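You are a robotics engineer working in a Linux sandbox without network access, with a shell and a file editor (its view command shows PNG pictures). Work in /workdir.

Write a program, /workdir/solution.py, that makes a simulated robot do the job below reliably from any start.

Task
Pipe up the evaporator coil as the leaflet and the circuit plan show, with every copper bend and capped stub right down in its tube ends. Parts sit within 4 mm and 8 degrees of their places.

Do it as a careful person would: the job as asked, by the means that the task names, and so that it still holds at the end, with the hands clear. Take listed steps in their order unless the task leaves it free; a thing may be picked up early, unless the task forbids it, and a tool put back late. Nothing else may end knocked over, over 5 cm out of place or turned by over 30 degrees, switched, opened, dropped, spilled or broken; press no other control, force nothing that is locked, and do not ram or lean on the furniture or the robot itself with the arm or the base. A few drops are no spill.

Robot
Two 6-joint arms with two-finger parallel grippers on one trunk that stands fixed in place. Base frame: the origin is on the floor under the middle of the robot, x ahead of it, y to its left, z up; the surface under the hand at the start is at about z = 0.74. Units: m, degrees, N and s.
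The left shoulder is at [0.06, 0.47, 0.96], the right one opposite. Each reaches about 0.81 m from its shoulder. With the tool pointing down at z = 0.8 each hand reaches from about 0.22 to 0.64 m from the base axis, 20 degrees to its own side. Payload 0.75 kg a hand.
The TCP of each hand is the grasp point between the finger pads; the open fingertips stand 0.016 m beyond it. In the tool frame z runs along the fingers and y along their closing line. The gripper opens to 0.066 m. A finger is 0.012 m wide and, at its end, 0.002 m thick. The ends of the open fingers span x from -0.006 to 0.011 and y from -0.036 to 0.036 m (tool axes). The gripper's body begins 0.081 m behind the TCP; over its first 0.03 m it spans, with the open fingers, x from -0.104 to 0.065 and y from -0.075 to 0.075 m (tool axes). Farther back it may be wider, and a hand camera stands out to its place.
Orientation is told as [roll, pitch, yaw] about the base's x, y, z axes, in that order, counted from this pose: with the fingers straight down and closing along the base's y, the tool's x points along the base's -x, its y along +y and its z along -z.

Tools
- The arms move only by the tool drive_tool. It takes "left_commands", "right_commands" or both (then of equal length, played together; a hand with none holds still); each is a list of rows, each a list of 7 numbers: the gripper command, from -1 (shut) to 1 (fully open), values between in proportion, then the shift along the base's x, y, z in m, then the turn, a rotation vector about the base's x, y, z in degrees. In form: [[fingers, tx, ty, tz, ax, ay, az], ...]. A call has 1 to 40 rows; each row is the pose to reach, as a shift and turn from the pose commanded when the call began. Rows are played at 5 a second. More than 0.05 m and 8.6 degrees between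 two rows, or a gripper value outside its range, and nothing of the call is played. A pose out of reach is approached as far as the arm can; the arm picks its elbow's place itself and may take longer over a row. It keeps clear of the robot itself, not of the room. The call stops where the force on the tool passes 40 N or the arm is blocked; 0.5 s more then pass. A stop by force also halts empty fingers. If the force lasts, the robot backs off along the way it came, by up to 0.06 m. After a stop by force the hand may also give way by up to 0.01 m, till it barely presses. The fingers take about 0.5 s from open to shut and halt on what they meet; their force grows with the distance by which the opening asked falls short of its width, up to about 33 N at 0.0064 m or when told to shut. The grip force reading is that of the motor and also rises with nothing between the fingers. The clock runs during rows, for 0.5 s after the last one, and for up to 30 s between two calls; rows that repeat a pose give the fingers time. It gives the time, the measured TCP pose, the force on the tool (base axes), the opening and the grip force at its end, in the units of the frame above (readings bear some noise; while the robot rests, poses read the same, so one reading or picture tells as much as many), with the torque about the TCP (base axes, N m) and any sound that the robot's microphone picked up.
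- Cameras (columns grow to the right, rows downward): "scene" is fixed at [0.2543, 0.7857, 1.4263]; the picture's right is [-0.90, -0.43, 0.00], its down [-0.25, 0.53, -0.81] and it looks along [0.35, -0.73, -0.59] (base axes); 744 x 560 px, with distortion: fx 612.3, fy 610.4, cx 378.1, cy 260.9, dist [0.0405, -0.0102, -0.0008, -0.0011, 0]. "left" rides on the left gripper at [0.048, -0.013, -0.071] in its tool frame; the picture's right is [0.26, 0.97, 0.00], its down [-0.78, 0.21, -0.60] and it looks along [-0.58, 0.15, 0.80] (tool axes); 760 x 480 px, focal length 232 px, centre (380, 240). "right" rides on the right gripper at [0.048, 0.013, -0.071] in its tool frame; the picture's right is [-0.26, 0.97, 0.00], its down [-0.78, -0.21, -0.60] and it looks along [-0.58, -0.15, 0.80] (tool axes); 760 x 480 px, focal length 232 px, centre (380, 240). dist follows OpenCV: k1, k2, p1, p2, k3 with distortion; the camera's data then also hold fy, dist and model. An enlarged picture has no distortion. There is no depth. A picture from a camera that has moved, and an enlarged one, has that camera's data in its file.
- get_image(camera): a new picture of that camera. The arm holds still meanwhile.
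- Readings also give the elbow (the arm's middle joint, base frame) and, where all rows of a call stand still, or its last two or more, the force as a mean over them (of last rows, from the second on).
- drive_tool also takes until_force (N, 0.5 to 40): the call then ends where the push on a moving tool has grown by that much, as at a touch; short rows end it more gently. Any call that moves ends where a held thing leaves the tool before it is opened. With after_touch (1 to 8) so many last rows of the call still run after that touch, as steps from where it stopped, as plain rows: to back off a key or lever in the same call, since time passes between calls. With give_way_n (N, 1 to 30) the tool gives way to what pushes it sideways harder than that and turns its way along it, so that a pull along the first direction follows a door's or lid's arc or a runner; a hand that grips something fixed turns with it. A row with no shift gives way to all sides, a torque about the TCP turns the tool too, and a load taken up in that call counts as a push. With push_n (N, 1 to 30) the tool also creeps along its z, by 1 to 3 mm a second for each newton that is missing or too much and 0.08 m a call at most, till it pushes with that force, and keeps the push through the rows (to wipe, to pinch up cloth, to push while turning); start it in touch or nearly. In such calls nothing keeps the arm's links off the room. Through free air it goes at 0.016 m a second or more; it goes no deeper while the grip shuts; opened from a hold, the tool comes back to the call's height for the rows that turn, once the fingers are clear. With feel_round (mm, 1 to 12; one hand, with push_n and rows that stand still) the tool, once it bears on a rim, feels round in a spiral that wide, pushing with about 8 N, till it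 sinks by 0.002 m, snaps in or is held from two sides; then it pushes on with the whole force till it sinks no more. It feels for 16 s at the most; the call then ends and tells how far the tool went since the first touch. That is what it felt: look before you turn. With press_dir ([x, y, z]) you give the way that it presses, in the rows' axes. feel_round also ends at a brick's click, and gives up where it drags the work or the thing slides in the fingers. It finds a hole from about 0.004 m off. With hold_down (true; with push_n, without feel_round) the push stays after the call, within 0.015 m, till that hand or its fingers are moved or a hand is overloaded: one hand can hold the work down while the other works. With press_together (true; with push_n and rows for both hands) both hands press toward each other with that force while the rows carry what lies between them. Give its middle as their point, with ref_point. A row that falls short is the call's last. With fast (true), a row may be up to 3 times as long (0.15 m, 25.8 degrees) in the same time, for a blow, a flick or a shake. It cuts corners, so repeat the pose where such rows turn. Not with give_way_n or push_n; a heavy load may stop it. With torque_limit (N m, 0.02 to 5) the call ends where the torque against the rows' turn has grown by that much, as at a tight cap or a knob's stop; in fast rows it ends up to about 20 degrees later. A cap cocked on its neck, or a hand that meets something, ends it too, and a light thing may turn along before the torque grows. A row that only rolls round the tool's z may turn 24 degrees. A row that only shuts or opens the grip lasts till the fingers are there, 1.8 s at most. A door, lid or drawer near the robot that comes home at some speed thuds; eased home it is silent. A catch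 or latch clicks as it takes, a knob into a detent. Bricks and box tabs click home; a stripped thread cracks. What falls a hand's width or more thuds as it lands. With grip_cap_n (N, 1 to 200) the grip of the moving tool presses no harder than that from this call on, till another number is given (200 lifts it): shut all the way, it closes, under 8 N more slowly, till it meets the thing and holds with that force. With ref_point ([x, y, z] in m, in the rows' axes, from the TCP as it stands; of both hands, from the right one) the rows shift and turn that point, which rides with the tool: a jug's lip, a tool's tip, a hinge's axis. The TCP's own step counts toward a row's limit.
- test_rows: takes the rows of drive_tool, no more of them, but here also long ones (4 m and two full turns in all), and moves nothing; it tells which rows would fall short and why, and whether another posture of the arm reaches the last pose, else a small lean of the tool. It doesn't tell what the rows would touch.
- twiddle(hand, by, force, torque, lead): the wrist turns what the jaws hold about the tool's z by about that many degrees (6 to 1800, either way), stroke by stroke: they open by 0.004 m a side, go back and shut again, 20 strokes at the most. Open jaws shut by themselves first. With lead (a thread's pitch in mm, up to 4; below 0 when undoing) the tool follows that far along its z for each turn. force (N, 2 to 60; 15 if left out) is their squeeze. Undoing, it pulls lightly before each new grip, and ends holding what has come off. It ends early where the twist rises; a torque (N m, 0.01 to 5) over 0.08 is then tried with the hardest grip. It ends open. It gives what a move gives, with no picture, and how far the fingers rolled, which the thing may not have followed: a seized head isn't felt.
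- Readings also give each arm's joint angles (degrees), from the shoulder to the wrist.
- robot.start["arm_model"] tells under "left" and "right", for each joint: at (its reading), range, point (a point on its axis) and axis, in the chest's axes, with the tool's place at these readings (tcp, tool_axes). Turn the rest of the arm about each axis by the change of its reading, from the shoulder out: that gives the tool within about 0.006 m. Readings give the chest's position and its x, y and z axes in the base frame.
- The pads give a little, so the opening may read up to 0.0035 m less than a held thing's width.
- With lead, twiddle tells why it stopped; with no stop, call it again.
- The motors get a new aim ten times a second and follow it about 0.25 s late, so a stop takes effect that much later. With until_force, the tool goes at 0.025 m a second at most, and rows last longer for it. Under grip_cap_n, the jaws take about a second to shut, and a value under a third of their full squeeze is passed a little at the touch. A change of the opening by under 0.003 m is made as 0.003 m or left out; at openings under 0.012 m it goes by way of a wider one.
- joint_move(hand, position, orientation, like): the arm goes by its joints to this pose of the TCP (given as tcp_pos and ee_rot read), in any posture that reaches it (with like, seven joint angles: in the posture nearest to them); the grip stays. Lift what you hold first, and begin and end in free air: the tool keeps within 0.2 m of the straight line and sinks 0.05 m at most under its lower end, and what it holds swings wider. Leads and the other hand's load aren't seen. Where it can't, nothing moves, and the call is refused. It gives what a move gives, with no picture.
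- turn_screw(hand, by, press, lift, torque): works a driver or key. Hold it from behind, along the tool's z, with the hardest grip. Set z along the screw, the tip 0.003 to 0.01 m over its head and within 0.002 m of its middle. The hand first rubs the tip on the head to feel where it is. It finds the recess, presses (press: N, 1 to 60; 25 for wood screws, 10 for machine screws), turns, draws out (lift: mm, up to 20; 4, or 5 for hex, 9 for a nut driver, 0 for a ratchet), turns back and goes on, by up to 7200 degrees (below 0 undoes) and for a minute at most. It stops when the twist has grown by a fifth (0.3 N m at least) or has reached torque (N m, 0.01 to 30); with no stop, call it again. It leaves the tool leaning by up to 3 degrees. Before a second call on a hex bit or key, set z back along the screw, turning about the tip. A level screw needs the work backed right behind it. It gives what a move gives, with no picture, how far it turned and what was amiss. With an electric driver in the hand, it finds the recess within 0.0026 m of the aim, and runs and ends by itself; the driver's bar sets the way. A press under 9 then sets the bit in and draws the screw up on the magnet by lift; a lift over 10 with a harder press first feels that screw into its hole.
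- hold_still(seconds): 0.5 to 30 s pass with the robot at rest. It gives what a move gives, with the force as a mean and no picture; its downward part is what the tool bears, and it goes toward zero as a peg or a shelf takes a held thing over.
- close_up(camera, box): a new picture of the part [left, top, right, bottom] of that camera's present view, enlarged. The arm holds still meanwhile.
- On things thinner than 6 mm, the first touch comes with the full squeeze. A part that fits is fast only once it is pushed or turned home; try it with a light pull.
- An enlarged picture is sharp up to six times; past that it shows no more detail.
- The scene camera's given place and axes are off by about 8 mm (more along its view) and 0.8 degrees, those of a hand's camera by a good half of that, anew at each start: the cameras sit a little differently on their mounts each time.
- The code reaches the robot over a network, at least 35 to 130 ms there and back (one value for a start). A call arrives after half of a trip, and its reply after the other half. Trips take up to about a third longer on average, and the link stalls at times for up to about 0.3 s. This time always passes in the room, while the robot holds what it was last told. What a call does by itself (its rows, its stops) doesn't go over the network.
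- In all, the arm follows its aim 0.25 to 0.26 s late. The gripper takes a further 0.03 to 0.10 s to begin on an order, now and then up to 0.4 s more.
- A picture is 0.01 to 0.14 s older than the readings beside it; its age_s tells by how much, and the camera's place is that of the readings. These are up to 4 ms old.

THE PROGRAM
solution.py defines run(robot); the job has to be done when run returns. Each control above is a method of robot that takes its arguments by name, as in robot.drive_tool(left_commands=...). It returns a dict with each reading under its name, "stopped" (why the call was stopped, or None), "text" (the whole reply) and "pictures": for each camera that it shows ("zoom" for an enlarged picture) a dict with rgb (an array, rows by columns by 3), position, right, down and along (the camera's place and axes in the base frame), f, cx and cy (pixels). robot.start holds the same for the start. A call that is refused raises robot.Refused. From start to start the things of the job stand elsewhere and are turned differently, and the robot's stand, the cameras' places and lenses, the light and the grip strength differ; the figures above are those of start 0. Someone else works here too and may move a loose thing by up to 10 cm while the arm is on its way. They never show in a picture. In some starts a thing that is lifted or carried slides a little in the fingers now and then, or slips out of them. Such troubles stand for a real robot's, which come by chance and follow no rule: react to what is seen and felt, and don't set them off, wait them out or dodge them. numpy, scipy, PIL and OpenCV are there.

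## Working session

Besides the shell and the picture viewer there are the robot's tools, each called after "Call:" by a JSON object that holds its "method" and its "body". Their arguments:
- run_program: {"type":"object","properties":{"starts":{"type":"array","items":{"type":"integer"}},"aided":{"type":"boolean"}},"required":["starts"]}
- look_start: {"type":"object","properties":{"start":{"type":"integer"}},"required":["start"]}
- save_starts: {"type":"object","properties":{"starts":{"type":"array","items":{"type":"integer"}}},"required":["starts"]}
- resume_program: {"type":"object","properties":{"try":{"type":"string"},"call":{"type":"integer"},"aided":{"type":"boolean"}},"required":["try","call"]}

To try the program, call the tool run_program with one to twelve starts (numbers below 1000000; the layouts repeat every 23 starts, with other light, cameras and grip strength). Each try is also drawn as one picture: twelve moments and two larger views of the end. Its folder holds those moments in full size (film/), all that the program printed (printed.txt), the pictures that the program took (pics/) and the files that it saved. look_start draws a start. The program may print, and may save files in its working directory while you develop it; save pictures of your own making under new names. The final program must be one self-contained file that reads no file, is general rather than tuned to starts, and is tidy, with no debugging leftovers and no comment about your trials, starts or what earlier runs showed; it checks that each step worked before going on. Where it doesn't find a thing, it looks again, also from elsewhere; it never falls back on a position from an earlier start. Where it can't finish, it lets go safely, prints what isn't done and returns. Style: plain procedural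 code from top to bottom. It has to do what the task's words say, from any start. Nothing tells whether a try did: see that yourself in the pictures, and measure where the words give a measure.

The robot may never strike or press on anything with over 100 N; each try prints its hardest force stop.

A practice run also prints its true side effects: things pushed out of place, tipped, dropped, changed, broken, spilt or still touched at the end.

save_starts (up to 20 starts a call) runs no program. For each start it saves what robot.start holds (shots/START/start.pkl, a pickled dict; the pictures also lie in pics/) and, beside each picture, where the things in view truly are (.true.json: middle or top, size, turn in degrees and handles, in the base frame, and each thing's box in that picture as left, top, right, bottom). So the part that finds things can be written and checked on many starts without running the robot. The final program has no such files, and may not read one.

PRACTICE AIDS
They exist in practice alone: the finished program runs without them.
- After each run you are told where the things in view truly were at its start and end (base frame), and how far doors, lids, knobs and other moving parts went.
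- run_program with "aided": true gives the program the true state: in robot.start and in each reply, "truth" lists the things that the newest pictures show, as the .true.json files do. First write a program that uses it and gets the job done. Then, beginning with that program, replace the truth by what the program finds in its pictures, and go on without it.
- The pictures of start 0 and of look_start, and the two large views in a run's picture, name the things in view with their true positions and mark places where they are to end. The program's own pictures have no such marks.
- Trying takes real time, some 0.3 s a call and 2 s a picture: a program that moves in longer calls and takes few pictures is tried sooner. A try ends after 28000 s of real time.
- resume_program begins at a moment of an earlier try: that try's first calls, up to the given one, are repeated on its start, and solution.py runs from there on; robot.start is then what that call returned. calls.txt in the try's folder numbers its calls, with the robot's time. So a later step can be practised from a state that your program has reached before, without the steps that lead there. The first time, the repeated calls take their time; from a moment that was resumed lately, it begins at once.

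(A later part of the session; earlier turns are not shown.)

```bash
cd /workdir && cat src/40_arm.py src/50_plan.py src/60_look.py
```

```text
# ---------------------------------------------------------------- the arms

UPPER, KINK, FORE, HAND = np.hypot(0.3, 0.05955), np.arctan2(0.05955, 0.3), 0.3, 0.1997
TOOL_DOWN = np.diag([-1.0, 1.0, -1.0])
LOWEST = np.radians([-120, -70, 24, -125, 10, -168])
HIGHEST = np.radians([120, 68.5, 150, 125, 122, 168])
WIDE, SHUT = 0.066, 0.0
# How far an arm may be from its readings: its base, its camera's mount,
# the zero of each joint, and how each joint yields per N m of load.
ERROR_SIGMA = np.r_[spread([0.03, 0.03, 0.004], [0.4, 0.4, 2]), spread(0.005, 0.5),
                    np.radians([0.7, 0.7, 0.7, 2.5, 2.5, 2.5, 0.01, 0.1, 0.1, 0.6, 0.6, 0.6])]


def shoulder(hand):
    return np.array([0.06, 0.47 * SIDE[hand], 0.96])


def about(axis, angle):
    return turn(np.multiply.outer(angle, np.eye(3)[axis]))


def forward(hand, q):
    """The tool's pose, the elbow's and wrist's places, and gravity's torque on each joint."""
    waist = about(2, q[..., 0])
    upper, fore = waist @ about(1, q[..., 1] + KINK), waist @ about(1, q[..., 1] + q[..., 2])
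    rolled = fore @ about(2, q[..., 3])
    axes = rolled @ about(1, q[..., 4]) @ about(2, q[..., 5])
    elbow = shoulder(hand) + UPPER * upper[..., 2]
    wrist = elbow + FORE * fore[..., 2]
    on_wrist = axes[..., 2] - 0.05 * axes[..., 0]
    on_elbow = on_wrist + 3.3 * fore[..., 2]
    on_shoulder = on_elbow + 5 * upper[..., 2]
    hinges = np.stack([waist[..., 2], waist[..., 1], waist[..., 1], fore[..., 2], rolled[..., 1], axes[..., 2]], -2)
    levers = np.stack([on_shoulder, on_shoulder, on_elbow, on_wrist, on_wrist, on_wrist], -2)
    return pose(axes, wrist + HAND * axes[..., 2]), elbow, wrist, -np.cross(hinges, levers)[..., 2]


def backward(hand, T):
    wrist = T[..., :3, 3] - HAND * T[..., :3, 2] - shoulder(hand)
    reach = norm(wrist)
    lean, heading = np.arccos(wrist[..., 2] / reach), np.arctan2(wrist[..., 1], wrist[..., 0])
    inner = np.arccos(np.clip((reach ** 2 + UPPER ** 2 - FORE ** 2) / (2 * reach * UPPER), -1, 1))
    outer = np.arccos(np.clip((reach ** 2 - UPPER ** 2 + FORE ** 2) / (2 * reach * FORE), -1, 1))
    W = (about(2, heading) @ about(1, lean + outer)).swapaxes(-1, -2) @ T[..., :3, :3]
    return np.stack([heading, lean - inner - KINK, inner + outer + KINK, np.arctan2(W[..., 1, 2], W[..., 0, 2]),
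                     np.arccos(np.clip(W[..., 2, 2], -1, 1)), np.arctan2(W[..., 2, 1], -W[..., 2, 0])], -1)


def base(hand, errors=None):
    return motion((arms[hand]["errors"] if errors is None else errors)[:6], np.array([0.55, 0, 0.9]))


def modelled_tool(hand, q, errors):
    return base(hand, errors) @ forward(hand, q + errors[12:18] + errors[18:] * forward(hand, q)[3])[0]


def mount(hand, errors=None):
    return arms[hand]["mount"] @ motion((arms[hand]["errors"] if errors is None else errors)[6:12])


def tool(hand, q=None):
    """Where the tool truly is at the joint readings q, or now."""
    arm = arms[hand]
    return arm["fix"] @ modelled_tool(hand, arm["q"] if q is None else q, arm["errors"])


def joints(hand, T):
    """The joint readings at which the tool truly is at T."""
    errors = arms[hand]["errors"]
    q = backward(hand, inv(arms[hand]["fix"] @ base(hand)) @ T)
    return q - errors[12:18] - errors[18:] * forward(hand, q)[3]


def calibrate(hand):
    """Fits the arm's errors to all the places from which its camera has seen the coil."""
    arm = arms[hand]
    q, seen, weight = (np.array(column) for column in zip(*arm["sightings"]))

    def misfit(errors):
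        off = difference(modelled_tool(hand, q, errors) @ mount(hand, errors), seen)
        return np.einsum("nij,nj->ni", weight, off)

    for _ in range(3):
        off = misfit(arm["errors"])
        slopes = np.stack([(misfit(arm["errors"] + d) - off) / 1e-3 for d in 1e-3 * np.diag(ERROR_SIGMA)], -1)
        trust = 1 / np.sqrt(1 + (off ** 2).sum(1, keepdims=True) / 25)
        rows = np.r_[(slopes * trust[..., None]).reshape(-1, 24), np.eye(24)]
        wanted = np.r_[(off * trust).ravel(), arm["errors"] / ERROR_SIGMA]
        arm["errors"] = arm["errors"] - ERROR_SIGMA * np.linalg.lstsq(rows, wanted, rcond=None)[0]


def read_pose(reply, hand):
    axes = Rotation.from_euler("xyz", reply[hand + "_ee_rot"], degrees=True).as_matrix() @ TOOL_DOWN
    return pose(axes, reply[hand + "_tcp_pos"])


def carry_along():
    for hand, arm in arms.items():
        if arm["holds"] is not None:
            arm["holds"]["T"] = tool(hand) @ arm["holds"]["grip"]


def take_readings(reply):
    for hand, arm in arms.items():
        arm["q"], arm["opening"] = backward(hand, read_pose(reply, hand)), reply[hand + "_opening"]
    carry_along()


def holder():
    return next((hand for hand, arm in arms.items() if arm["holds"] is not None), None)


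def lose(part):
    """Forgets a part that is no longer where it was."""
    last_seen.append(middle(part))
    parts[:] = [other for other in parts if other is not part]
    for arm in arms.values():
        if arm["holds"] is part:
            arm["holds"] = None


def set_up(robot):
    for name, picture in robot.start["pictures"].items():
        cameras[name] = dict(gain=white_balance(picture), picture=picture, T=given_pose(picture))
    for hand in SIDE:
        T = read_pose(robot.start, hand)
        arms[hand] = dict(mount=inv(T) @ cameras[hand]["T"], errors=np.zeros(24), fix=np.eye(4), sightings=[],
                          way=np.zeros(6), doubt=0.5, asked=WIDE, holds=None)
    take_readings(robot.start)
    for hand, arm in arms.items():
        arm["command"] = forward(hand, arm["q"] - lag(hand, arm["q"], arm["way"]))[0]


# The joints sag under their load and trail their command by their friction.
SAG = np.radians([0, 0.198, 0.155, 0.53, 0.3, 0])
FRICTION = np.radians([0.286, 0.129, 0.424, 0.118, 0.108, 0.23])
FRICTION_PER_LOAD = np.radians([0, 0.091, 0, 0, 0, 0])
SCATTER = np.radians([0.06, 0.08, 0.1, 0.2, 0.17, 0.2])


def lag(hand, q, way):
    """Reading less command, for joints that last turned the given way (1 or -1)."""
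    load = forward(hand, q)[3]
    return SAG * load - way * (FRICTION + FRICTION_PER_LOAD * np.abs(load))


def play(robot, hand, commands):
    """Sends the commanded poses as rows."""
    arm = arms[hand]
    for first in range(0, len(commands), 22):
        steps = difference(commands[first:first + 22], arm["command"])
        rows = np.c_[np.full(len(steps), arm["asked"] / 0.033 - 1), steps[:, :3], np.degrees(steps[:, 3:])]
        reply = robot.drive_tool(**{hand + "_commands": rows.tolist()})
        take_readings(robot.hold_still(seconds=1) if reply["stopped"] else reply)
        arm["command"] = commands[first:first + 22][-1]
        if reply["stopped"]:
            arm["command"], arm["doubt"] = forward(hand, arm["q"] - lag(hand, arm["q"], 0))[0], 1
        if arm["holds"] is not None and arm["opening"] < 0.005:
            lose(arm["holds"])
            raise Setback("a part slipped out of the fingers")
        if reply["stopped"]:
            raise Setback(f"the {hand} arm was stopped: {reply['stopped']}")


def follow(robot, hand, path, touching=False):
    """Takes the joints along a path of readings, one row for each."""
    arm = arms[hand]
    start, ways = arm["q"], []
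    for k in range(len(path)):
        ahead = path[min(k + 2, len(path) - 1)] - (path[k - 1] if k else start)
        arm["way"] = np.where(np.abs(ahead) > SCATTER, np.sign(ahead), arm["way"])
        ways.append(arm["way"])
    path, ways = np.vstack([start, path]), np.vstack([0.8 * ways[0], ways])
    commands = np.concatenate([[arm["command"]], forward(hand, path - lag(hand, path, ways))[0]])
    rows = []
    for a, b in zip(commands, commands[1:]):
        step = difference(b, a)
        rows.extend(line(a, b, int(max(norm(step[:3]) / 0.045, norm(step[3:]) / np.radians(6.5))) + 1))
    play(robot, hand, np.array(rows))
    if not touching:
        # The robot doesn't tell its commanded pose, so the reckoned one is trimmed by the readings.
        surprise = difference(forward(hand, arm["q"])[0], forward(hand, path[-1])[0])
        arm["command"] = motion(arm["doubt"] * surprise, arm["command"][:3, 3]) @ arm["command"]
        arm["doubt"] = max(0.25, arm["doubt"] / 2)


def line(start, goal, count):
    shares = np.linspace(0, 1, count + 1)[1:, None]
    step = difference(goal, start)
    return pose(turn(shares * step[3:]) @ start[:3, :3], start[:3, 3] + shares * step[:3])


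def move(robot, hand, goal, stride=0.008, touching=False):
    """Moves the tool along a straight line, by about stride for each row."""
    step = difference(goal, tool(hand))
    count = int((norm(step[:3]) + 0.1 * norm(step[3:])) / stride) + 1
    follow(robot, hand, joints(hand, line(tool(hand), goal, count)), touching)


def settle(robot, hand, goal, within):
    """Moves till the tool is within those distances of the goal, along the goal's axes."""
    for _ in range(4):
        if (np.abs(apply(inv(goal), tool(hand)[:3, 3])) < within).all():
            return
        move(robot, hand, goal, 0.005)


def press(robot, hand, goal, force):
    """Holds the tool right over the goal and lets it bear straight down with about that force."""
    goal = raised(goal, tool(hand)[2, 3] - goal[2, 3])
    arm, q = arms[hand], joints(hand, goal)
    lever = (forward(hand, q + 1e-4 * np.eye(6))[0][:, 2, 3] - forward(hand, q)[0][2, 3]) / 1e-4
    arm["way"] = np.clip((joints(hand, raised(goal, -0.005)) - arm["q"]) / SCATTER, -1, 1) * (force > 0)
    end = q - lag(hand, q, arm["way"]) - SAG * lever * force
    play(robot, hand, forward(hand, np.linspace(backward(hand, arm["command"]), end, 6)[1:])[0])


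def set_fingers(robot, hand, opening):
    arms[hand]["asked"] = opening
    play(robot, hand, np.array([arms[hand]["command"]] * 2))


# ---------------------------------------------------------------- keeping clear

PARKED = np.radians([0, -30, 115, 0, 70, 0])
TABLE_BOX = ([-2, -2, 0], [2, 2, TABLE])
PLATFORM_BOX = ([-1, -1, 0], [0.175, 1, 0.838])
# Cross-sections of a finger in mm: z, then x from and to, then y from and to beyond the opening.
FINGER = [(14, 0, 9, 0, 3), (10, -3, 10, 0.5, 4.5), (4, -6, 11, 1, 7), (-4, -9, 13, 2, 10), (-13, -13, 14, 3, 14),
          (-25, -18, 16, 4, 20), (-40, -24, 22, 5, 26), (-54, -30, 28, 6, 28), (-70, -21, 20, 7, 28)]


def hand_balls(hand, opening):
    """Balls (x, y, z, radius) in the tool's frame that fill the hand and its camera."""
    balls = [(x, side * (500 * opening + (y0 + y1) / 2), z, (y1 - y0) / 2)
             for side in (1, -1) for z, x0, x1, y0, y1 in FINGER
             for x in np.linspace(x0 + (y1 - y0) / 2, x1 - (y1 - y0) / 2, 3)]
    balls += [(x, y, z, 10) for x in (-12, 8) for z in (-86, -97) for y in np.linspace(-67, 67, 9)]
    balls += [(x, y * SIDE[hand], z, r) for x, y, z, r in ((52, -14, -81, 14), (36, -10, -84, 7), (24, -6, -86, 7))]
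    balls += [(x, 0, z, r) for x, z, r in ((22, -100, 14), (-30, -97, 14), (-88, -116, 32), (-55, -125, 14),
                                           (-10, -122, 32), (0, -160, 40), (0, -200, 40))]
    return np.array(balls) / 1000


def arm_balls(hand, T, opening=None, load=None):
    """Centres and radii of balls that fill the arm, and a part at the poses load, for tool poses T."""
    balls = hand_balls(hand, max(arms[hand]["opening"], arms[hand]["asked"]) if opening is None else opening)
    _, elbow, wrist, _ = forward(hand, backward(hand, inv(base(hand)) @ T))
    links = [wrist + share * (elbow - wrist) for share in np.linspace(0.15, 1, 7)]
    links += [elbow + share * (shoulder(hand) - elbow) for share in np.linspace(0.2, 1, 5)]
    centres = [apply(T, balls[:, :3]), apply(base(hand), np.stack(links, -2))]
    radii = [balls[:, 3], np.full(len(links), 0.04)]
    if load is not None:
        centres.append(apply(T @ load["grip"], beads(load["kind"])))
        radii.append(np.full(len(beads(load["kind"])), TUBE))
    return np.concatenate(centres, -2), np.concatenate(radii)


def trees(centres, radii):
    """Balls sorted by their size, ready for finding the nearest."""
    sizes = np.array([0.002, 0.004, TUBE, 0.008, 0.011, 0.015, 0.033, 0.041])
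    group = np.searchsorted(sizes, radii)
    return [(cKDTree(centres[group == k]), sizes[k]) for k in set(group)]


def obstacles(without=None, arm=None):
    """Balls and boxes that fill all but one part, and an arm given as (hand, tool pose)."""
    rims = GRID.reshape(-1, 1, 3) + [[x, y, -0.006] for x, y in ((0.003, 0), (-0.003, 0), (0, 0.003), (0, -0.003))]
    points = [apply(coil["T"], rims.reshape(-1, 3))]
    points += [apply(part["T"], beads(part["kind"])) for part in parts if part is not without]
    balls = [(cKDTree(np.vstack(points)), TUBE)] + (trees(*arm_balls(*arm)) if arm else [])
    boxes = [(coil["T"], COIL_BOX), (coil["T"], STAND_BOX), (np.eye(4), TABLE_BOX)]
    return balls, boxes + [(block["T"], BLOCK_BOX) for block in blocks]


def surroundings(hand):
    return obstacles(arms[hand]["holds"], (OTHER[hand], tool(OTHER[hand])))


def distance(points, around):
    balls, boxes = around
    return np.min([tree.query(points, distance_upper_bound=0.1)[0] - radius for tree, radius in balls]
                  + [inside_box(points, T, box) for T, box in boxes], 0)


def clearance(hand, T, around, opening=None, load=None, sway=0):
    """The least room round the arm at tool poses T, should the hand also turn by the angle sway."""
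    centres, radii = arm_balls(hand, T, opening, load)
    room = np.minimum(distance(centres, around), inside_box(centres, base(hand), PLATFORM_BOX)) - radii
    return (room - sway * np.clip(norm(centres - T[..., None, :3, 3]) - 0.02, 0, 0.15)).min(-1)


def strain(hand, T):
    """0 where the arm takes a pose with ease, more near its limits and infinite beyond them."""
    q = joints(hand, T)
    room = np.minimum(q - LOWEST, HIGHEST - q)
    effort = ramp(room, np.radians([20, 20, 45, 20, 24, 23]), 0) ** 2 @ [1, 1.5, 3, 1, 1.5, 1.5]
    return np.where(room.min(-1) > 0, effort, np.inf)


def through(waypoints):
    """Joint readings along straight legs between waypoints, easing in and out."""
    weights = np.array([0.8, 0.7, 0.6, 0.45, 0.45, 0.35])
    marks = np.r_[0, np.cumsum(norm(np.diff(waypoints, axis=0) * weights))]
    time = np.linspace(0, 1, int(marks[-1] / 0.04) + 4)[1:]
    done = marks[-1] * (time - 0.12 * np.sin(2 * np.pi * time) * min(1, 0.4 / max(marks[-1], 1e-6)))
    return np.array([np.interp(done, marks, joint) for joint in np.transpose(waypoints)]).T


def route(hand, goal):
    """A path of joint readings from here to the goal that keeps clear, or None."""
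    around, load = surroundings(hand), arms[hand]["holds"]
    ends = np.array([tool(hand), goal])
    at_ends = clearance(hand, ends, around, load=load)

    def is_clear(waypoints):
        path = through(waypoints)
        T = tool(hand, np.r_[path, (path + np.r_[waypoints[:1], path[:-1]]) / 2])
        from_ends = norm(T[:, None, :3, 3] - ends[:, :3, 3])
        needed = np.minimum(0.025, (np.minimum(0.6 * at_ends, at_ends) - 0.001 + 0.15 * from_ends).min(1))
        return (clearance(hand, T, around, load=load) > needed).all()

    first, last = arms[hand]["q"], joints(hand, goal)
    if is_clear([first, last]):
        return through([first, last])
    back = unit((shoulder(hand) - ends[:, :3, 3]) * [1, 1, 0])
    for attempt in range(80):
        rise, retreat = rng.uniform(0, 0.06 + 0.002 * attempt, (2, 2, 1))
        vias = shift(rise * UP + retreat * back + rng.normal(0, 0.0006 * attempt, (2, 3))) @ ends
        vias[:, 2, 3] = np.maximum(vias[:, 2, 3], rng.uniform(0.85, 1.03))
        waypoints = [first, *joints(hand, vias).clip(LOWEST, HIGHEST), last]
        if is_clear(waypoints):
            return through(waypoints)
    return None


def travel(robot, hand, goals):
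    """Takes the tool to the first of the goals to which a clear way is found; returns that one."""
    arms[hand]["fix"] = np.eye(4)
    for goal in goals:
        path = route(hand, goal)
        if path is not None:
            follow(robot, hand, path)
            return goal
    raise Setback(f"no clear way for the {hand} arm")


def park(robot, hand):
    if norm(arms[hand]["q"] - PARKED) > 0.1:
        arms[hand]["fix"] = np.eye(4)
        travel(robot, hand, [tool(hand, PARKED)])


def vantages(hand, point, near, far, count=1000):
    """Tool poses within reach and in the clear from which the hand's camera has the point in view."""
    sight = unit(rng.normal(size=(count, 3)) * [1, 1, 0.5] - UP + 0.5 * unit(point - shoulder(hand)))
    y = unit(np.cross(sight, UP) + rng.normal(0, 0.35, (count, 3)))
    y = unit(y - sight * (y * sight).sum(1, keepdims=True))
    axes = np.stack([np.cross(-y, sight), -y, sight], -1) @ about(1, np.radians(12))
    T = pose(axes, point - sight * rng.uniform(near, far, (count, 1)) - axes @ mount(hand)[:3, 3])
    T = T[(strain(hand, T) < 0.5) & (sight[:, 2] < -0.5) & (np.abs(joints(hand, T)[:, 3::2]) < [1.0, 1.3]).all(1)]
    return T[clearance(hand, T, surroundings(hand), WIDE) > 0.04] if len(T) else T


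# ---------------------------------------------------------------- looking

READING_SIGMA = spread(0.0004, 0.12)


def camera_pose(camera):
    return tool(camera) @ mount(camera) if camera in arms else cameras[camera]["T"]


def arm_depths(view, shape, poses):
    """A picture of how far from the camera each pixel meets an arm, with the tools at these poses."""
    angle = np.linspace(0, 2 * np.pi, 12, endpoint=False)
    depths, pieces, finger = np.full(shape, 9, np.float32), [], 3 * len(FINGER)
    for hand, T in poses.items():
        centres, radii = arm_balls(hand, T, arms[hand]["opening"])
        pixels, depth = project(view, centres)
        rims = pixels[:, None] + np.c_[np.cos(angle), np.sin(angle)] * (radii * view["f"] / depth)[:, None, None]
        joined = [slice(first + k, first + k + 6) for first in (0, finger) for k in range(0, finger - 3, 3)]
        for some in joined + [slice(k, k + 1) for k in range(2 * finger, len(radii))]:
            if (depth[some] > 2 * radii[some] + 0.005).all():
                pieces.append((depth[some].mean(), rims[some].reshape(-1, 2).astype(np.int32)))
    for depth, corners in sorted(pieces, key=lambda piece: -piece[0]):
        cv2.fillConvexPoly(depths, cv2.convexHull(corners), depth)
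    return depths


def photo(robot, camera, at=None, size=0.2):
    """A view from a camera; with at, an enlarged one that is about size m high there."""
    whole = cameras[camera]["picture"]
    if at is None:
        reply = robot.get_image(camera=camera)
    else:
        lens = dict(T=camera_pose(camera), f=whole["f"], centre=np.array([whole["cx"], whole["cy"]]))
        pixel, depth = project(lens, at)
        full = np.array(whole["rgb"].shape[1::-1])
        half = full / 2 * np.clip(size * whole["f"] / max(depth, 0.01) / full[1], 1 / 6, 1)
        middle = pixel.clip(half, full - half)
        reply = robot.close_up(camera=camera, box=[int(x) for x in (*(middle - half), *(middle + half))])
    view = view_of(reply["pictures"][camera if at is None else "zoom"], cameras[camera]["gain"], camera_pose(camera))
    view["arms"] = arm_depths(view, view["image"].shape[:2], {hand: tool(hand) for hand in SIDE})
    return view


def landmarks():
    return [coil] + [part for part in parts if part.get("ends")]


def align(view, frame, sigma, rough=False):
    return match([view], landmarks(), frame, sigma, rough, move_camera=True)


def align_from_afar(view, sigma):
    """Finds a camera's pose from a rough one, trying the grid's neighbouring fits too."""
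    frame, fine = shift(coil["T"][:3, 3]), spread(0.005, 1.5)
    best = align(view, frame, sigma, rough=True)
    for _ in range(3):
        start = view["T"]
        for row, column in ((1, 0), (-1, 0), (0, 1), (0, -1)):
            trial = dict(view, T=shift(coil["T"][:3, :3] @ [row * PITCH, column * PITCH, 0]) @ start)
            result = align(trial, frame, fine, rough=True)
            if merit(result) > merit(best) + 10:
                best, view["T"] = result, trial["T"]
        if view["T"] is start:
            break
    return align(view, frame, fine)


def trust(hand, view):
    """Takes the pose of a view from the hand's camera as the truth about the hand."""
    arms[hand]["fix"] = view["T"] @ inv(camera_pose(hand)) @ arms[hand]["fix"]


def look(robot, hand, at=None, size=0.18):
    """A view from a hand's camera, whose pose is set right by the coil where that is in sight."""
    arm, view = arms[hand], photo(robot, hand, at, size)
    expected, known = view["T"], len(arm["sightings"])
    frame = shift((coil["T"] if known < 4 else tool(hand))[:3, 3])
    if known == 0:
        result = align_from_afar(view, spread(0.025, 2.5))
    elif known < 4:
        result = align(view, frame, spread(0.007, 1.2), rough=True)
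    else:
        result = align(view, frame, spread(0.0015, 0.35))
        if result["share"] < 0.6 and result["count"] > 60:
            view["T"] = expected
            result = align(view, frame, spread(0.003, 0.7), rough=True)
    if result["count"] < 50 or result["share"] < 0.5:
        return dict(view, T=expected)
    if result["count"] > 150 and all(norm(arm["q"] - q) > 0.2 for q, _, _ in arm["sightings"]):
        lever = np.eye(6)
        lever[:3, 3:] = np.cross(view["T"][:3, 3] - frame[:3, 3], np.eye(3))
        cover = 3 * lever @ result["cover"][:6, :6] @ lever.T + np.diag(READING_SIGMA ** 2)
        arm["sightings"].append((arm["q"], view["T"], inv(np.linalg.cholesky(cover))))
        calibrate(hand)
    trust(hand, view)
    carry_along()
    return dict(view, doubt=0.0004)


def overview(robot, at, size=0.18):
    """An enlarged view from the scene camera, set right by the coil where that is in sight."""
    view = photo(robot, "scene", at, size)
    result = align(view, shift(at), spread(0.001, 0.05))
    return dict(view, doubt=0.0004) if result["count"] > 50 and result["share"] > 0.5 else dict(view, T=camera_pose("scene"))


def new_vantage(robot, hand, point, near, far, used):
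    """Moves the hand to see the point, in a posture unlike the used ones; tells whether it can."""
    T = vantages(hand, point, near, far)
    if len(T):
        q = joints(hand, T)
        novelty = np.min([norm(q - other) for other in used], 0) if used else T[:, 2, 3] * 5 - norm(q[:, 3:6:2])
        travel(robot, hand, T[np.argsort(-novelty)[:8]])
        used.append(arms[hand]["q"])
    return len(T) > 0


def insight(camera, poses, part):
    """What a camera would tell of the part's pose, with the tools at these poses."""
    view = dict(T=poses[camera] @ mount(camera) if camera in arms else camera_pose(camera), f=1, centre=0)
    pixel, depth = project(view, middle(part))
    view.update(f=2500 * depth, centre=150 - 2500 * depth * pixel)
    view["arms"] = arm_depths(view, (300, 300), poses)
    rows = sensitivity(view, contour(view, [part]), part["T"])
    return rows.T @ rows


def watch(robot, hand, part, T):
    """Takes the hand to where its camera will best see the part, once the other hand has brought that to T."""
    now, part["T"] = part["T"], T
    poses = {OTHER[hand]: T @ inv(now) @ tool(OTHER[hand])}
    known = np.diag(spread(0.003, 5) ** -2) + 0.1 * insight(OTHER[hand], poses, part)
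    places = vantages(hand, middle(part), 0.17, 0.55, 3000)
    places, blur = places[norm(places[:, :3, 3] - tool(hand)[:3, 3]) > 0.06][:80], []
    for place in places:
        seen = [insight(camera, {**poses, hand: place}, part) for camera in (hand, "scene")]
        blur.append(np.diag(inv(known + seen[0] + 0.4 * seen[1]))[:5] @ [1, 1, 1, 0.002, 0.002]
                    * (0.3 + norm(place[:3, 3] - T[:3, 3])))
    part["T"] = now
    travel(robot, hand, places[np.argsort(blur)[:8]])


def lying_flat(hand, part):
    """The pose of a held bend, should it have rolled till it lies flat between the fingers."""
    normal = part["grip"][:3, 1] * np.sign(part["grip"][1, 1])
    roll = unit(np.cross(normal, [0, 1, 0])) * np.arccos(min(normal[1], 1))
    return tool(hand) @ pose(turn(roll), np.zeros(3)) @ part["grip"]


def measure(robot, part, home=None):
    """Finds the pose of a part with all three cameras. It is in a hand, at home, or in between."""
    hand, guesses = holder(), []
    views = {camera: look(robot, camera, None if camera == hand else middle(part)) for camera in SIDE}
    if home is not None:
        guesses.append((home, home, spread([0.001, 0.001, 0.005], [4, 4, 1.5])))
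    if hand:
        guesses.insert(0, (part["T"], tool(hand), spread([0.003, 0.002, 0.003], [3, 4, 3])))
        guesses.append((part["T"], tool(hand), spread([0.01, 0.003, 0.01], [10, 15, 10])))
    if hand and part["kind"] in SPAN:
        guesses.append((lying_flat(hand, part), tool(hand), spread([0.004, 0.003, 0.004], 8)))
    before = part["T"]
    result = best_match([*views.values(), overview(robot, middle(part))], [part], guesses)
    if result["count"] < 30 or result["share"] < 0.5:
        part["T"] = before
        raise Setback("the part can't be made out")
    for camera, view in views.items():
        trust(camera, view)
    if hand:
        part["grip"] = inv(tool(hand)) @ part["T"]
```

```bash
cd /workdir && cat src/65_find.py src/70_pick.py
```

```text
# ---------------------------------------------------------------- finding things

def from_above(view, colour, height):
    """How much each spot of a level plane is like the colour, on a 2.5 mm grid, and the spots."""
    x, y = np.meshgrid(np.arange(0.1, 0.95, 0.0025), np.arange(-0.8, 0.8, 0.0025), indexing="ij")
    spots = np.stack([x, y, np.full_like(x, height)], -1)
    return sample(view["like"][colour], project(view, spots)[0]), spots


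def best_place(plan, spots, draw_pattern, yaws):
    """The level pose at which a pattern, drawn for each yaw, correlates best with a plan view."""
    best = (-np.inf, None)
    for yaw in yaws:
        score = cv2.filter2D(plan, -1, draw_pattern(level(np.zeros(3), yaw)), borderType=cv2.BORDER_CONSTANT)
        if score.max() > best[0]:
            best = score.max(), level(spots.reshape(-1, 3)[score.argmax()], yaw)
    return best


def stamp(T, points, weights):
    pattern = np.zeros((201, 201), np.float32)
    np.add.at(pattern, tuple(np.round(apply(T, points)[:, :2] / 0.0025).astype(int).T + 100), weights)
    return pattern


def spot_coil(view):
    """Sets the coil where its grid of tube ends shows; returns how much of its outline then fits."""
    plan, spots = from_above(view, "copper", MOUTH - 0.006)
    plan = cv2.GaussianBlur(plan, (0, 0), 1.8) - cv2.GaussianBlur(plan, (0, 0), 7)
    plan[(spots[..., 0] > 0.8) | (np.abs(spots[..., 1]) > 0.5)] = 0
    T = best_place(plan, spots, lambda T: stamp(T, GRID.reshape(-1, 3), 1), np.radians(np.arange(-30, 30)))[1]
    coil["T"], given = shift(0.006 * UP) @ T, view["T"]
    result = align_from_afar(view, spread(0.008, 1))
    moved = given @ inv(view["T"]) @ coil["T"]
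    placed = level(np.r_[moved[:2, 3], MOUTH], np.arctan2(moved[1, 0], moved[0, 0]))
    coil["T"], view["T"] = placed, placed @ inv(coil["T"]) @ view["T"]
    return result["share"] * min(1, result["count"] / 600)


def find_coil(robot):
    """Finds the coil with the scene camera, swinging the arms aside if they hide it."""
    tries = []
    for swing in (None, -55, 45, 0):
        for hand, side in SIDE.items() if swing is not None else []:
            follow(robot, hand, through([arms[hand]["q"], PARKED + np.radians([swing * side, 0, 0, 0, 0, 0])]))
        view = photo(robot, "scene")
        tries.append((spot_coil(view), coil["T"], view["T"]))
        if tries[-1][0] > 0.9:
            break
    share, coil["T"], cameras["scene"]["T"] = max(tries, key=lambda one: one[0])
    if share < 0.4:
        raise Setback("the coil can't be found")


def learn_arm(robot, hand):
    """Looks at the coil in several postures, to learn how the arm differs from its readings."""
    sightings, used = arms[hand]["sightings"], []
    for _ in range(12):
        near, far = (0.2, 0.3) if sightings else (0.3, 0.38)
        if new_vantage(robot, hand, apply(coil["T"], [0, 0.07 * SIDE[hand], 0]), near, far, used):
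            look(robot, hand)
        if len(sightings) == 6:
            break
    if len(sightings) < 4:
        raise Setback(f"the {hand} camera doesn't make out the coil")


def on_table(points):
    """Whether points lie over the part of the table that is in front of the leaflet."""
    local = apply(inv(coil["T"]), points)
    return (local[..., 0] < 0.21) & (np.abs(local[..., 1]) < 0.72) & (points[..., 0] > 0.12)


def with_bends(block):
    return [block] + [part for part in parts if part.get("block") is block]


def fit_block(views, block, sigma, rough=False):
    return match(views, with_bends(block), block["T"], sigma, rough)


def spot_block(views, side):
    """The rough pose of a block on that side of the coil (1 for left), or None."""
    plan = 0
    for view in views:
        wood, spots = from_above(view, "wood", TABLE + 0.02)
        plan = np.maximum(plan, wood)
    plan *= on_table(spots) & (side * apply(inv(coil["T"]), spots)[..., 1] > 0) & (
        inside_box(spots, coil["T"], COIL_BOX) > 0)
    x, y = np.meshgrid(np.arange(-0.066, 0.067, 0.002), np.arange(-0.16, 0.161, 0.002))
    points = np.c_[x.ravel(), y.ravel(), 0 * x.ravel()]
    within = (np.abs(points) < BLOCK_BOX[1]).all(1)
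    score, T = best_place(plan, spots, lambda T: stamp(T, points, (2 * within - 1) / within.sum()),
                          np.radians(np.arange(0, 180, 3)))
    return shift(-0.02 * UP) @ T if score > 0.3 else None


def fill_block(views, block):
    """Finds out which bend, if any, stands in each pair of the block's holes."""
    def standing(kinds):
        parts[:] = [part for part in parts if part.get("block") is not block]
        parts.extend(dict(kind=kind, T=block["T"] @ slot, block=block)
                     for kind, slot in zip(kinds, BLOCK_SLOTS) if kind)
        total = 0
        for view in views if any(kinds) else []:
            found, in_sight = edges(view, with_bends(block)[1:], 0.002)
            total += 2 * (np.abs(found["offset"]) < found["reach"]).sum() - in_sight
        return total

    kinds = ["short"] * len(BLOCK_SLOTS)
    for _ in range(2):
        for k in range(len(kinds)):
            kinds[k] = max((None, "short", "long"), key=lambda kind: standing(kinds[:k] + [kind] + kinds[k + 1:]))
        standing(kinds)
        fit_block(views, block, spread([0.004, 0.004, 0.001], [0.2, 0.2, 1.5]))


def find_block(views, side):
    """Finds the block on that side of the coil, and the bends that stand in it."""
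    T = spot_block(views, side)
    if T is not None:
        blocks[:] = [block for block in blocks if block["side"] != side]
        parts[:] = [part for part in parts if not part.get("block") or among(part["block"], blocks)]
        blocks.append(dict(kind="block", T=T, side=side))
        fit_block(views, blocks[-1], spread([0.008, 0.008, 0.001], [0.2, 0.2, 3]), rough=True)
        fill_block(views, blocks[-1])


def missing():
    """The kinds of which fewer parts are known than the plan needs."""
    needed, known = [kind for kind, _ in PLAN], [part["kind"] for part in parts]
    return [kind for kind in SHAPES if needed.count(kind) > known.count(kind)]


def ray_to(view, pixels, height):
    rays = np.c_[(pixels - view["centre"]) / view["f"], np.ones(len(pixels))] @ view["T"][:3, :3].T
    return view["T"][:3, 3] + rays * ((height - view["T"][2, 3]) / np.minimum(rays[:, 2], -1e-3))[:, None]


def spot_stubs(views, kind):
    """Adds the stubs of this colour that stand on the table and weren't known."""
    for view in views:
        _, _, stats, middles = cv2.connectedComponentsWithStats((view["like"][kind] > 0.5).astype(np.uint8))
        for place in ray_to(view, middles[1:][stats[1:, cv2.CC_STAT_AREA] > 25], TABLE + 0.05):
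            if on_table(place) and all(norm(place - middle(part)) > 0.03 for part in parts):
                part = dict(kind=kind, T=shift(place - 0.05 * UP))
                result = match(views, [part], shift(place), spread([0.005, 0.005, 0.001], 0.3), rough=True)
                if result["count"] > 20 and result["share"] > 0.55:
                    parts.append(part)


def evidence(view, colour):
    """1 for pixels of the colour and -1 for the others, but 0 where a known thing or an arm shows."""
    bodies = [(thing, body) for thing in [coil] + parts for body in SHAPES[thing["kind"]] if "radii" in body]
    known = cv2.dilate(paint(view, bodies), np.ones((3, 3), np.uint8)) > 0
    return cv2.GaussianBlur((2 * view["like"][colour] - 1) * (~known & (view["arms"] > 1)), (0, 0), 1.2)


def spot_fallen(views, kind):
    """Adds a part of this kind that lies anyhow and anywhere, if one shows that wasn't known."""
    maps = [{colour: evidence(view, colour) for colour in ("copper", "red", "blue")} for view in views]
    points, around = beads(kind), obstacles()
    colours = np.where((points[:, 2] > 0.035) & (kind not in SPAN), kind, "copper")

    def support(places, colour):
        return sum(sample(one[colour], project(view, places)[0])
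                   * ~behind_coil(view["T"][:3, 3], places.reshape(-1, 3)).reshape(places.shape[:-1])
                   for view, one in zip(views, maps))

    places = np.mgrid[0.15:0.85:0.006, -0.75:0.75:0.006, TABLE + 0.007:MOUTH + 0.06:0.009].reshape(3, -1).T
    places = places[on_table(places) & (support(places, colours[-1]) > 0.45 * max(len(views), 3))]
    if not len(places):
        return
    axes = Rotation.from_quat(rng.normal(size=(20000, 4))).as_matrix()
    axes[::2] = about(2, rng.uniform(0, 2 * np.pi, 10000)) @ about(0, np.pi / 2)
    T = pose(axes, rng.choice(places, 20000)) @ shift(-rng.choice(points[colours == colours[-1]], 20000))
    for scale in np.geomspace(1, 0.15, 8):
        at = apply(T, points)
        score = sum(support(at[:, colours == colour], colour).sum(1) for colour in set(colours))
        best = T[np.argsort(2 * ramp(distance(at, around), 0.004, 0).sum(1) - score)[:100]]
        steps = rng.normal(size=(50, 100, 6)) * spread(0.003, 12) * scale
        T = np.concatenate([best, *(best @ motion(step, top(kind) / 2) for step in steps)])
    part = dict(kind=kind, T=best[0])
    result = best_match(views, [part], [(best[0], shift(middle(part)), spread(0.003, 6))])
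    if result["count"] > 40 and result["share"] > 0.6:
        parts.append(part)


def is_gone(views, part):
    found, in_sight = zip(*(edges(view, [part], 0.004) for view in views))
    return sum(len(one["offset"]) for one in found) < 0.3 * sum(in_sight) - 5


def find_parts(robot):
    """Looks for the parts whose place isn't known: where one was last seen, then all over the table."""
    rounds = [(hand, [np.r_[place[:2], TABLE + 0.06]] * 3, 0.22) for place in last_seen[::-1]
              for hand in sorted(SIDE, key=lambda hand: norm(place - shoulder(hand)))]
    for spots in ([[0, 0.35], [-0.2, 0.25]], [[0, 0.1], [-0.2, 0.05], [-0.1, 0.2]], [[0.1, 0.3], [0, 0.5], [-0.2, 0.4]]):
        rounds += [(hand, [apply(coil["T"], [x, side * y, -0.1]) for x, y in spots], 0.33) for hand, side in SIDE.items()]
    for hand, spots, near in rounds:
        if not missing():
            break
        park(robot, OTHER[hand])
        arms[hand]["asked"], views, used = WIDE, [], []
        for spot in spots:
            if new_vantage(robot, hand, spot, near, near + 0.1, used if len(spots) > 2 else []):
                views.append(look(robot, hand))
        if len(views) < 2:
            continue
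        parts[:] = [part for part in parts if not is_gone(views, part)]
        if set(missing()) & set(SPAN):
            find_block(views, SIDE[hand])
        for kind in set(missing()) - set(SPAN):
            spot_stubs(views, kind)
        for kind in missing() if len(spots) > 2 else []:
            spot_fallen(views, kind)
    last_seen.clear()


# ---------------------------------------------------------------- choosing grasps

GAP = 0.012                 # how much wider than a part the fingers open
RISE = 0.038                # how far a part is lifted straight up
BACK = 0.04                 # from how far the fingers come straight at a part
HANDOVER_COST = 8
grasp_sets = {}
unlucky = []                # tool poses at which the present step has gone wrong


def width(kind):
    return 2 * TUBE if kind in SPAN else 0.021


def directions(count):
    z, angle = np.linspace(-1, 1, count), np.arange(count) * np.pi * (3 - 5 ** 0.5)
    return np.c_[np.sqrt(1 - z * z) * np.cos(angle), np.sqrt(1 - z * z) * np.sin(angle), z]


def holds(kind):
    """Where a part can be held: the place, the tube's direction and width, and how far that is off the top."""
    if kind in SPAN:
        shape = SHAPES[kind][0]
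        return [(shape["centres"][k], shape["axes"][k], 2 * TUBE, abs(k - 11) / 6)
                for k in (2, 4, 6, 7, 9, 11, 13, 15, 16, 18, 20)]
    return [(z * UP, UP, across, off) for z, across, off in ((0.05, 0.021, 0), (0.04, 0.021, 0.7), (0.016, 2 * TUBE, 1.5))]


def grasps(kind):
    """Tool poses in a part's frame that hold it, how poor each is for pushing, and how much of the top it covers."""
    if kind not in grasp_sets:
        found = []
        for place, tangent, across, off in holds(kind):
            balls = hand_balls("left", across + 0.004)
            for side, shallow in ((1, 0), (-1, 0), (1, 1), (-1, 1)):
                z = directions(300 if shallow else 900)
                z = z[np.abs(z @ tangent) < (0.8 if kind in SPAN else 0.998)]
                y = side * unit(np.cross(z, tangent))
                axes = np.stack([np.cross(y, z), y, z], -1)
                poses = pose(axes, place - axes @ [0.003, 0, 0.0115 if shallow else 0.002])
                askew = np.arccos(np.abs(y[:, 1])) * (kind in SPAN)
                poor = off ** 2 + 3 * askew ** 2 + 0.5 * (z @ tangent) ** 2 + 5 * shallow
                gaps = cKDTree(beads(kind)).query(apply(poses, balls[:, :3]), distance_upper_bound=0.06)[0]
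                free = (gaps - TUBE - balls[:, 3]).min(1) > 0.001
                found.append((poses[free], poor[free], np.full(free.sum(), (1.5 - off) ** 2)))
        grasp_sets[kind] = [np.concatenate(column) for column in zip(*found)]
    return grasp_sets[kind]


def pose_costs(hand, part, poses):
    """How hard it is to come to tool poses that hold the part, and to lift it; infinite where it can't be."""
    costs = np.max([strain(hand, T) for T in (poses, raised(poses, RISE), backed(poses, BACK / 2))], 0)
    costs[poses[:, 2, 2] > 0.1] = np.inf
    T = poses[np.isfinite(costs)]
    if len(T):
        around, opening = obstacles(part), width(part["kind"]) + GAP
        room = clearance(hand, T, around, opening)
        swaying = clearance(hand, backed(T, 0.008), around, opening, sway=0.1)
        tight = np.where(room > 0, 16 * ramp(np.minimum(room, swaying), 0.008, -0.008) ** 2, np.inf)
        line_of_sight = apply(T, np.outer([0.4, 0.55, 0.7], mount(hand)[:3, 3]))
        blind = 3 * ramp(distance(line_of_sight, around).min(1), 0.012, 0.002)
        leaning = 0.5 * np.arccos(np.clip(-T[:, 2, 2], -1, 1)) ** 2
        tried = sum(3 * ramp(norm(difference(T, other) / spread(0.06, 35)), 1, 0.3) for other in unlucky)
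        costs[np.isfinite(costs)] += tight + blind + leaning + tried
    return costs


def place_costs(hand, part, T, poses):
    """The cost of putting the part at T, for each of its like poses and each of these grasps."""
    places = raised(alike(part["kind"], T), -0.003)
    return pose_costs(hand, part, (places[:, None] @ poses).reshape(-1, 4, 4)).reshape(len(places), -1)


def relay_spot(part):
    """A free spot on the table that both hands reach."""
    spots = np.mgrid[0.26:0.44:0.01, -0.1:0.1:0.01, TABLE + 0.05:1].reshape(3, -1).T
    balls, boxes = obstacles(part)
    room = distance(spots, (balls, [(T, box) for T, box in boxes if box is not TABLE_BOX]))
    return shift(spots[np.argmax(3 * np.minimum(room, 0.09) - norm(spots[:, :2] - [0.32, 0]))] - 0.05 * UP)


def onward_costs(hand, part, ends, poses):
    """For each grasp, the cost of seating the part or, if it is a stub, of standing it ready for the other hand."""
    costs = place_costs(hand, part, seat(ends), poses).min(0)
    if part["kind"] not in SPAN and costs.min() > HANDOVER_COST:
        costs = np.minimum(costs, HANDOVER_COST + place_costs(hand, part, relay_spot(part), poses).min(0))
    return costs


def meeting_poses(hand):
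    """Easy tool poses in the free air between the arms."""
    T = pose(Rotation.from_quat(rng.normal(size=(12000, 4))).as_matrix(),
             rng.uniform([0.3, -0.1, 0.88], [0.42, 0.1, 1.02], (12000, 3)))
    return T[(strain(hand, T) < 0.5) & (T[:, 2, 2] < 0.2) & (SIDE[hand] * T[:, 1, 2] < 0)]


def plan_handover(giver, part, ends, held, held_costs):
    """The cost, the giver's grasp (one of held), the taker's grasp and the part's pose of the best handover."""
    taker, (poses, poor, covers) = OTHER[giver], grasps(part["kind"])
    costs = np.minimum(poor + onward_costs(taker, part, ends, poses), 2 * HANDOVER_COST + 0.3 * poor + 3 * covers)
    a, b = (rng.choice(len(c), 6000, p=(1 + c - c.min()) ** -3 / ((1 + c - c.min()) ** -3).sum()) for c in (held_costs, costs))
    a, b = np.unique([a, b], axis=1)
    own, balls = (hand_balls(hand, width(part["kind"]) + GAP / 2) for hand in (giver, taker))
    between = inv(held[a]) @ poses[b]
    room = (distance(apply(between, balls[:, :3]), (trees(own[:, :3], own[:, 3]), [])) - balls[:, 3]
            - 0.1 * np.maximum(-balls[:, 2], 0)).min(1)
    pair_costs = np.where(room > 0.004, held_costs[a] + costs[b] + 6 * ramp(room, 0.018, 0.002) ** 2, np.inf)
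    best, places = (np.inf, None, None, None), meeting_poses(giver)
    for k in np.argsort(pair_costs)[:150]:
        if pair_costs[k] >= best[0]:
            break
        taking = places @ between[k]
        total = pair_costs[k] + sum(strain(hand, T) + strain(hand, backed(T, BACK)) + 0.1 * norm(joints(hand, T)[:, 3::2]) ** 2
                                    for hand, T in ((giver, places), (taker, taking)))
        for n in np.argsort(total)[:3]:
            if (total[n] < best[0] and clearance(taker, taking[n], obstacles(part, (giver, places[n])), width(part["kind"]) + GAP) > 0.002
                    and min(clearance(hand, T, obstacles(part)) for hand, T in ((giver, places[n]), (taker, taking[n]))) > 0.05):
                best = total[n], held[a[k]], poses[b[k]], places[n] @ inv(held[a[k]])
    return best


def plan_pick(part, ends):
    """The cost, the hand and the grasp with which the part is best picked for these tube ends."""
    (poses, poor, _), options, reached = grasps(part["kind"]), [(np.inf, None, None)], []
    for hand in SIDE:
        costs = pose_costs(hand, part, part["T"] @ poses)
        some = np.isfinite(costs)
        if some.any():
            direct = costs[some] + poor[some] + onward_costs(hand, part, ends, poses[some])
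            options.append((direct.min(), hand, poses[some][direct.argmin()]))
            reached.append((hand, poses[some], costs[some] + 0.3 * poor[some]))
    for hand, held, costs in reached:
        if HANDOVER_COST + costs.min() < min(option[0] for option in options):
            cost, grasp, _, _ = plan_handover(hand, part, ends, held, costs)
            options.append((HANDOVER_COST + cost, hand, grasp))
    return min(options, key=lambda option: option[0])


def candidates(kind, ends):
    """The loose parts of a kind, the best for these tube ends first.

    The parts and the open places are paired from left to right; of a block's bends the nearest goes first.
    """
    loose = sorted((part for part in parts if part["kind"] == kind and not part.get("ends")),
                   key=lambda part: -part["T"][1, 3])
    further_left = sum(seat(other)[1, 3] > seat(ends)[1, 3] for wanted, other in to_do() if wanted == kind)
    paired = loose[min(further_left, len(loose) - 1):][:1]
    return sorted(loose, key=lambda part: (not is_in(part, ends), part["T"][2, 3] < MOUTH - 0.03, "block" in part,
                                           part.get("block", part) is not paired[0].get("block", paired[0]),
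                                           part["T"][0, 3]))


def to_do():
    return [(kind, ends) for kind, ends in PLAN if all(part.get("ends") != ends for part in parts)]
```

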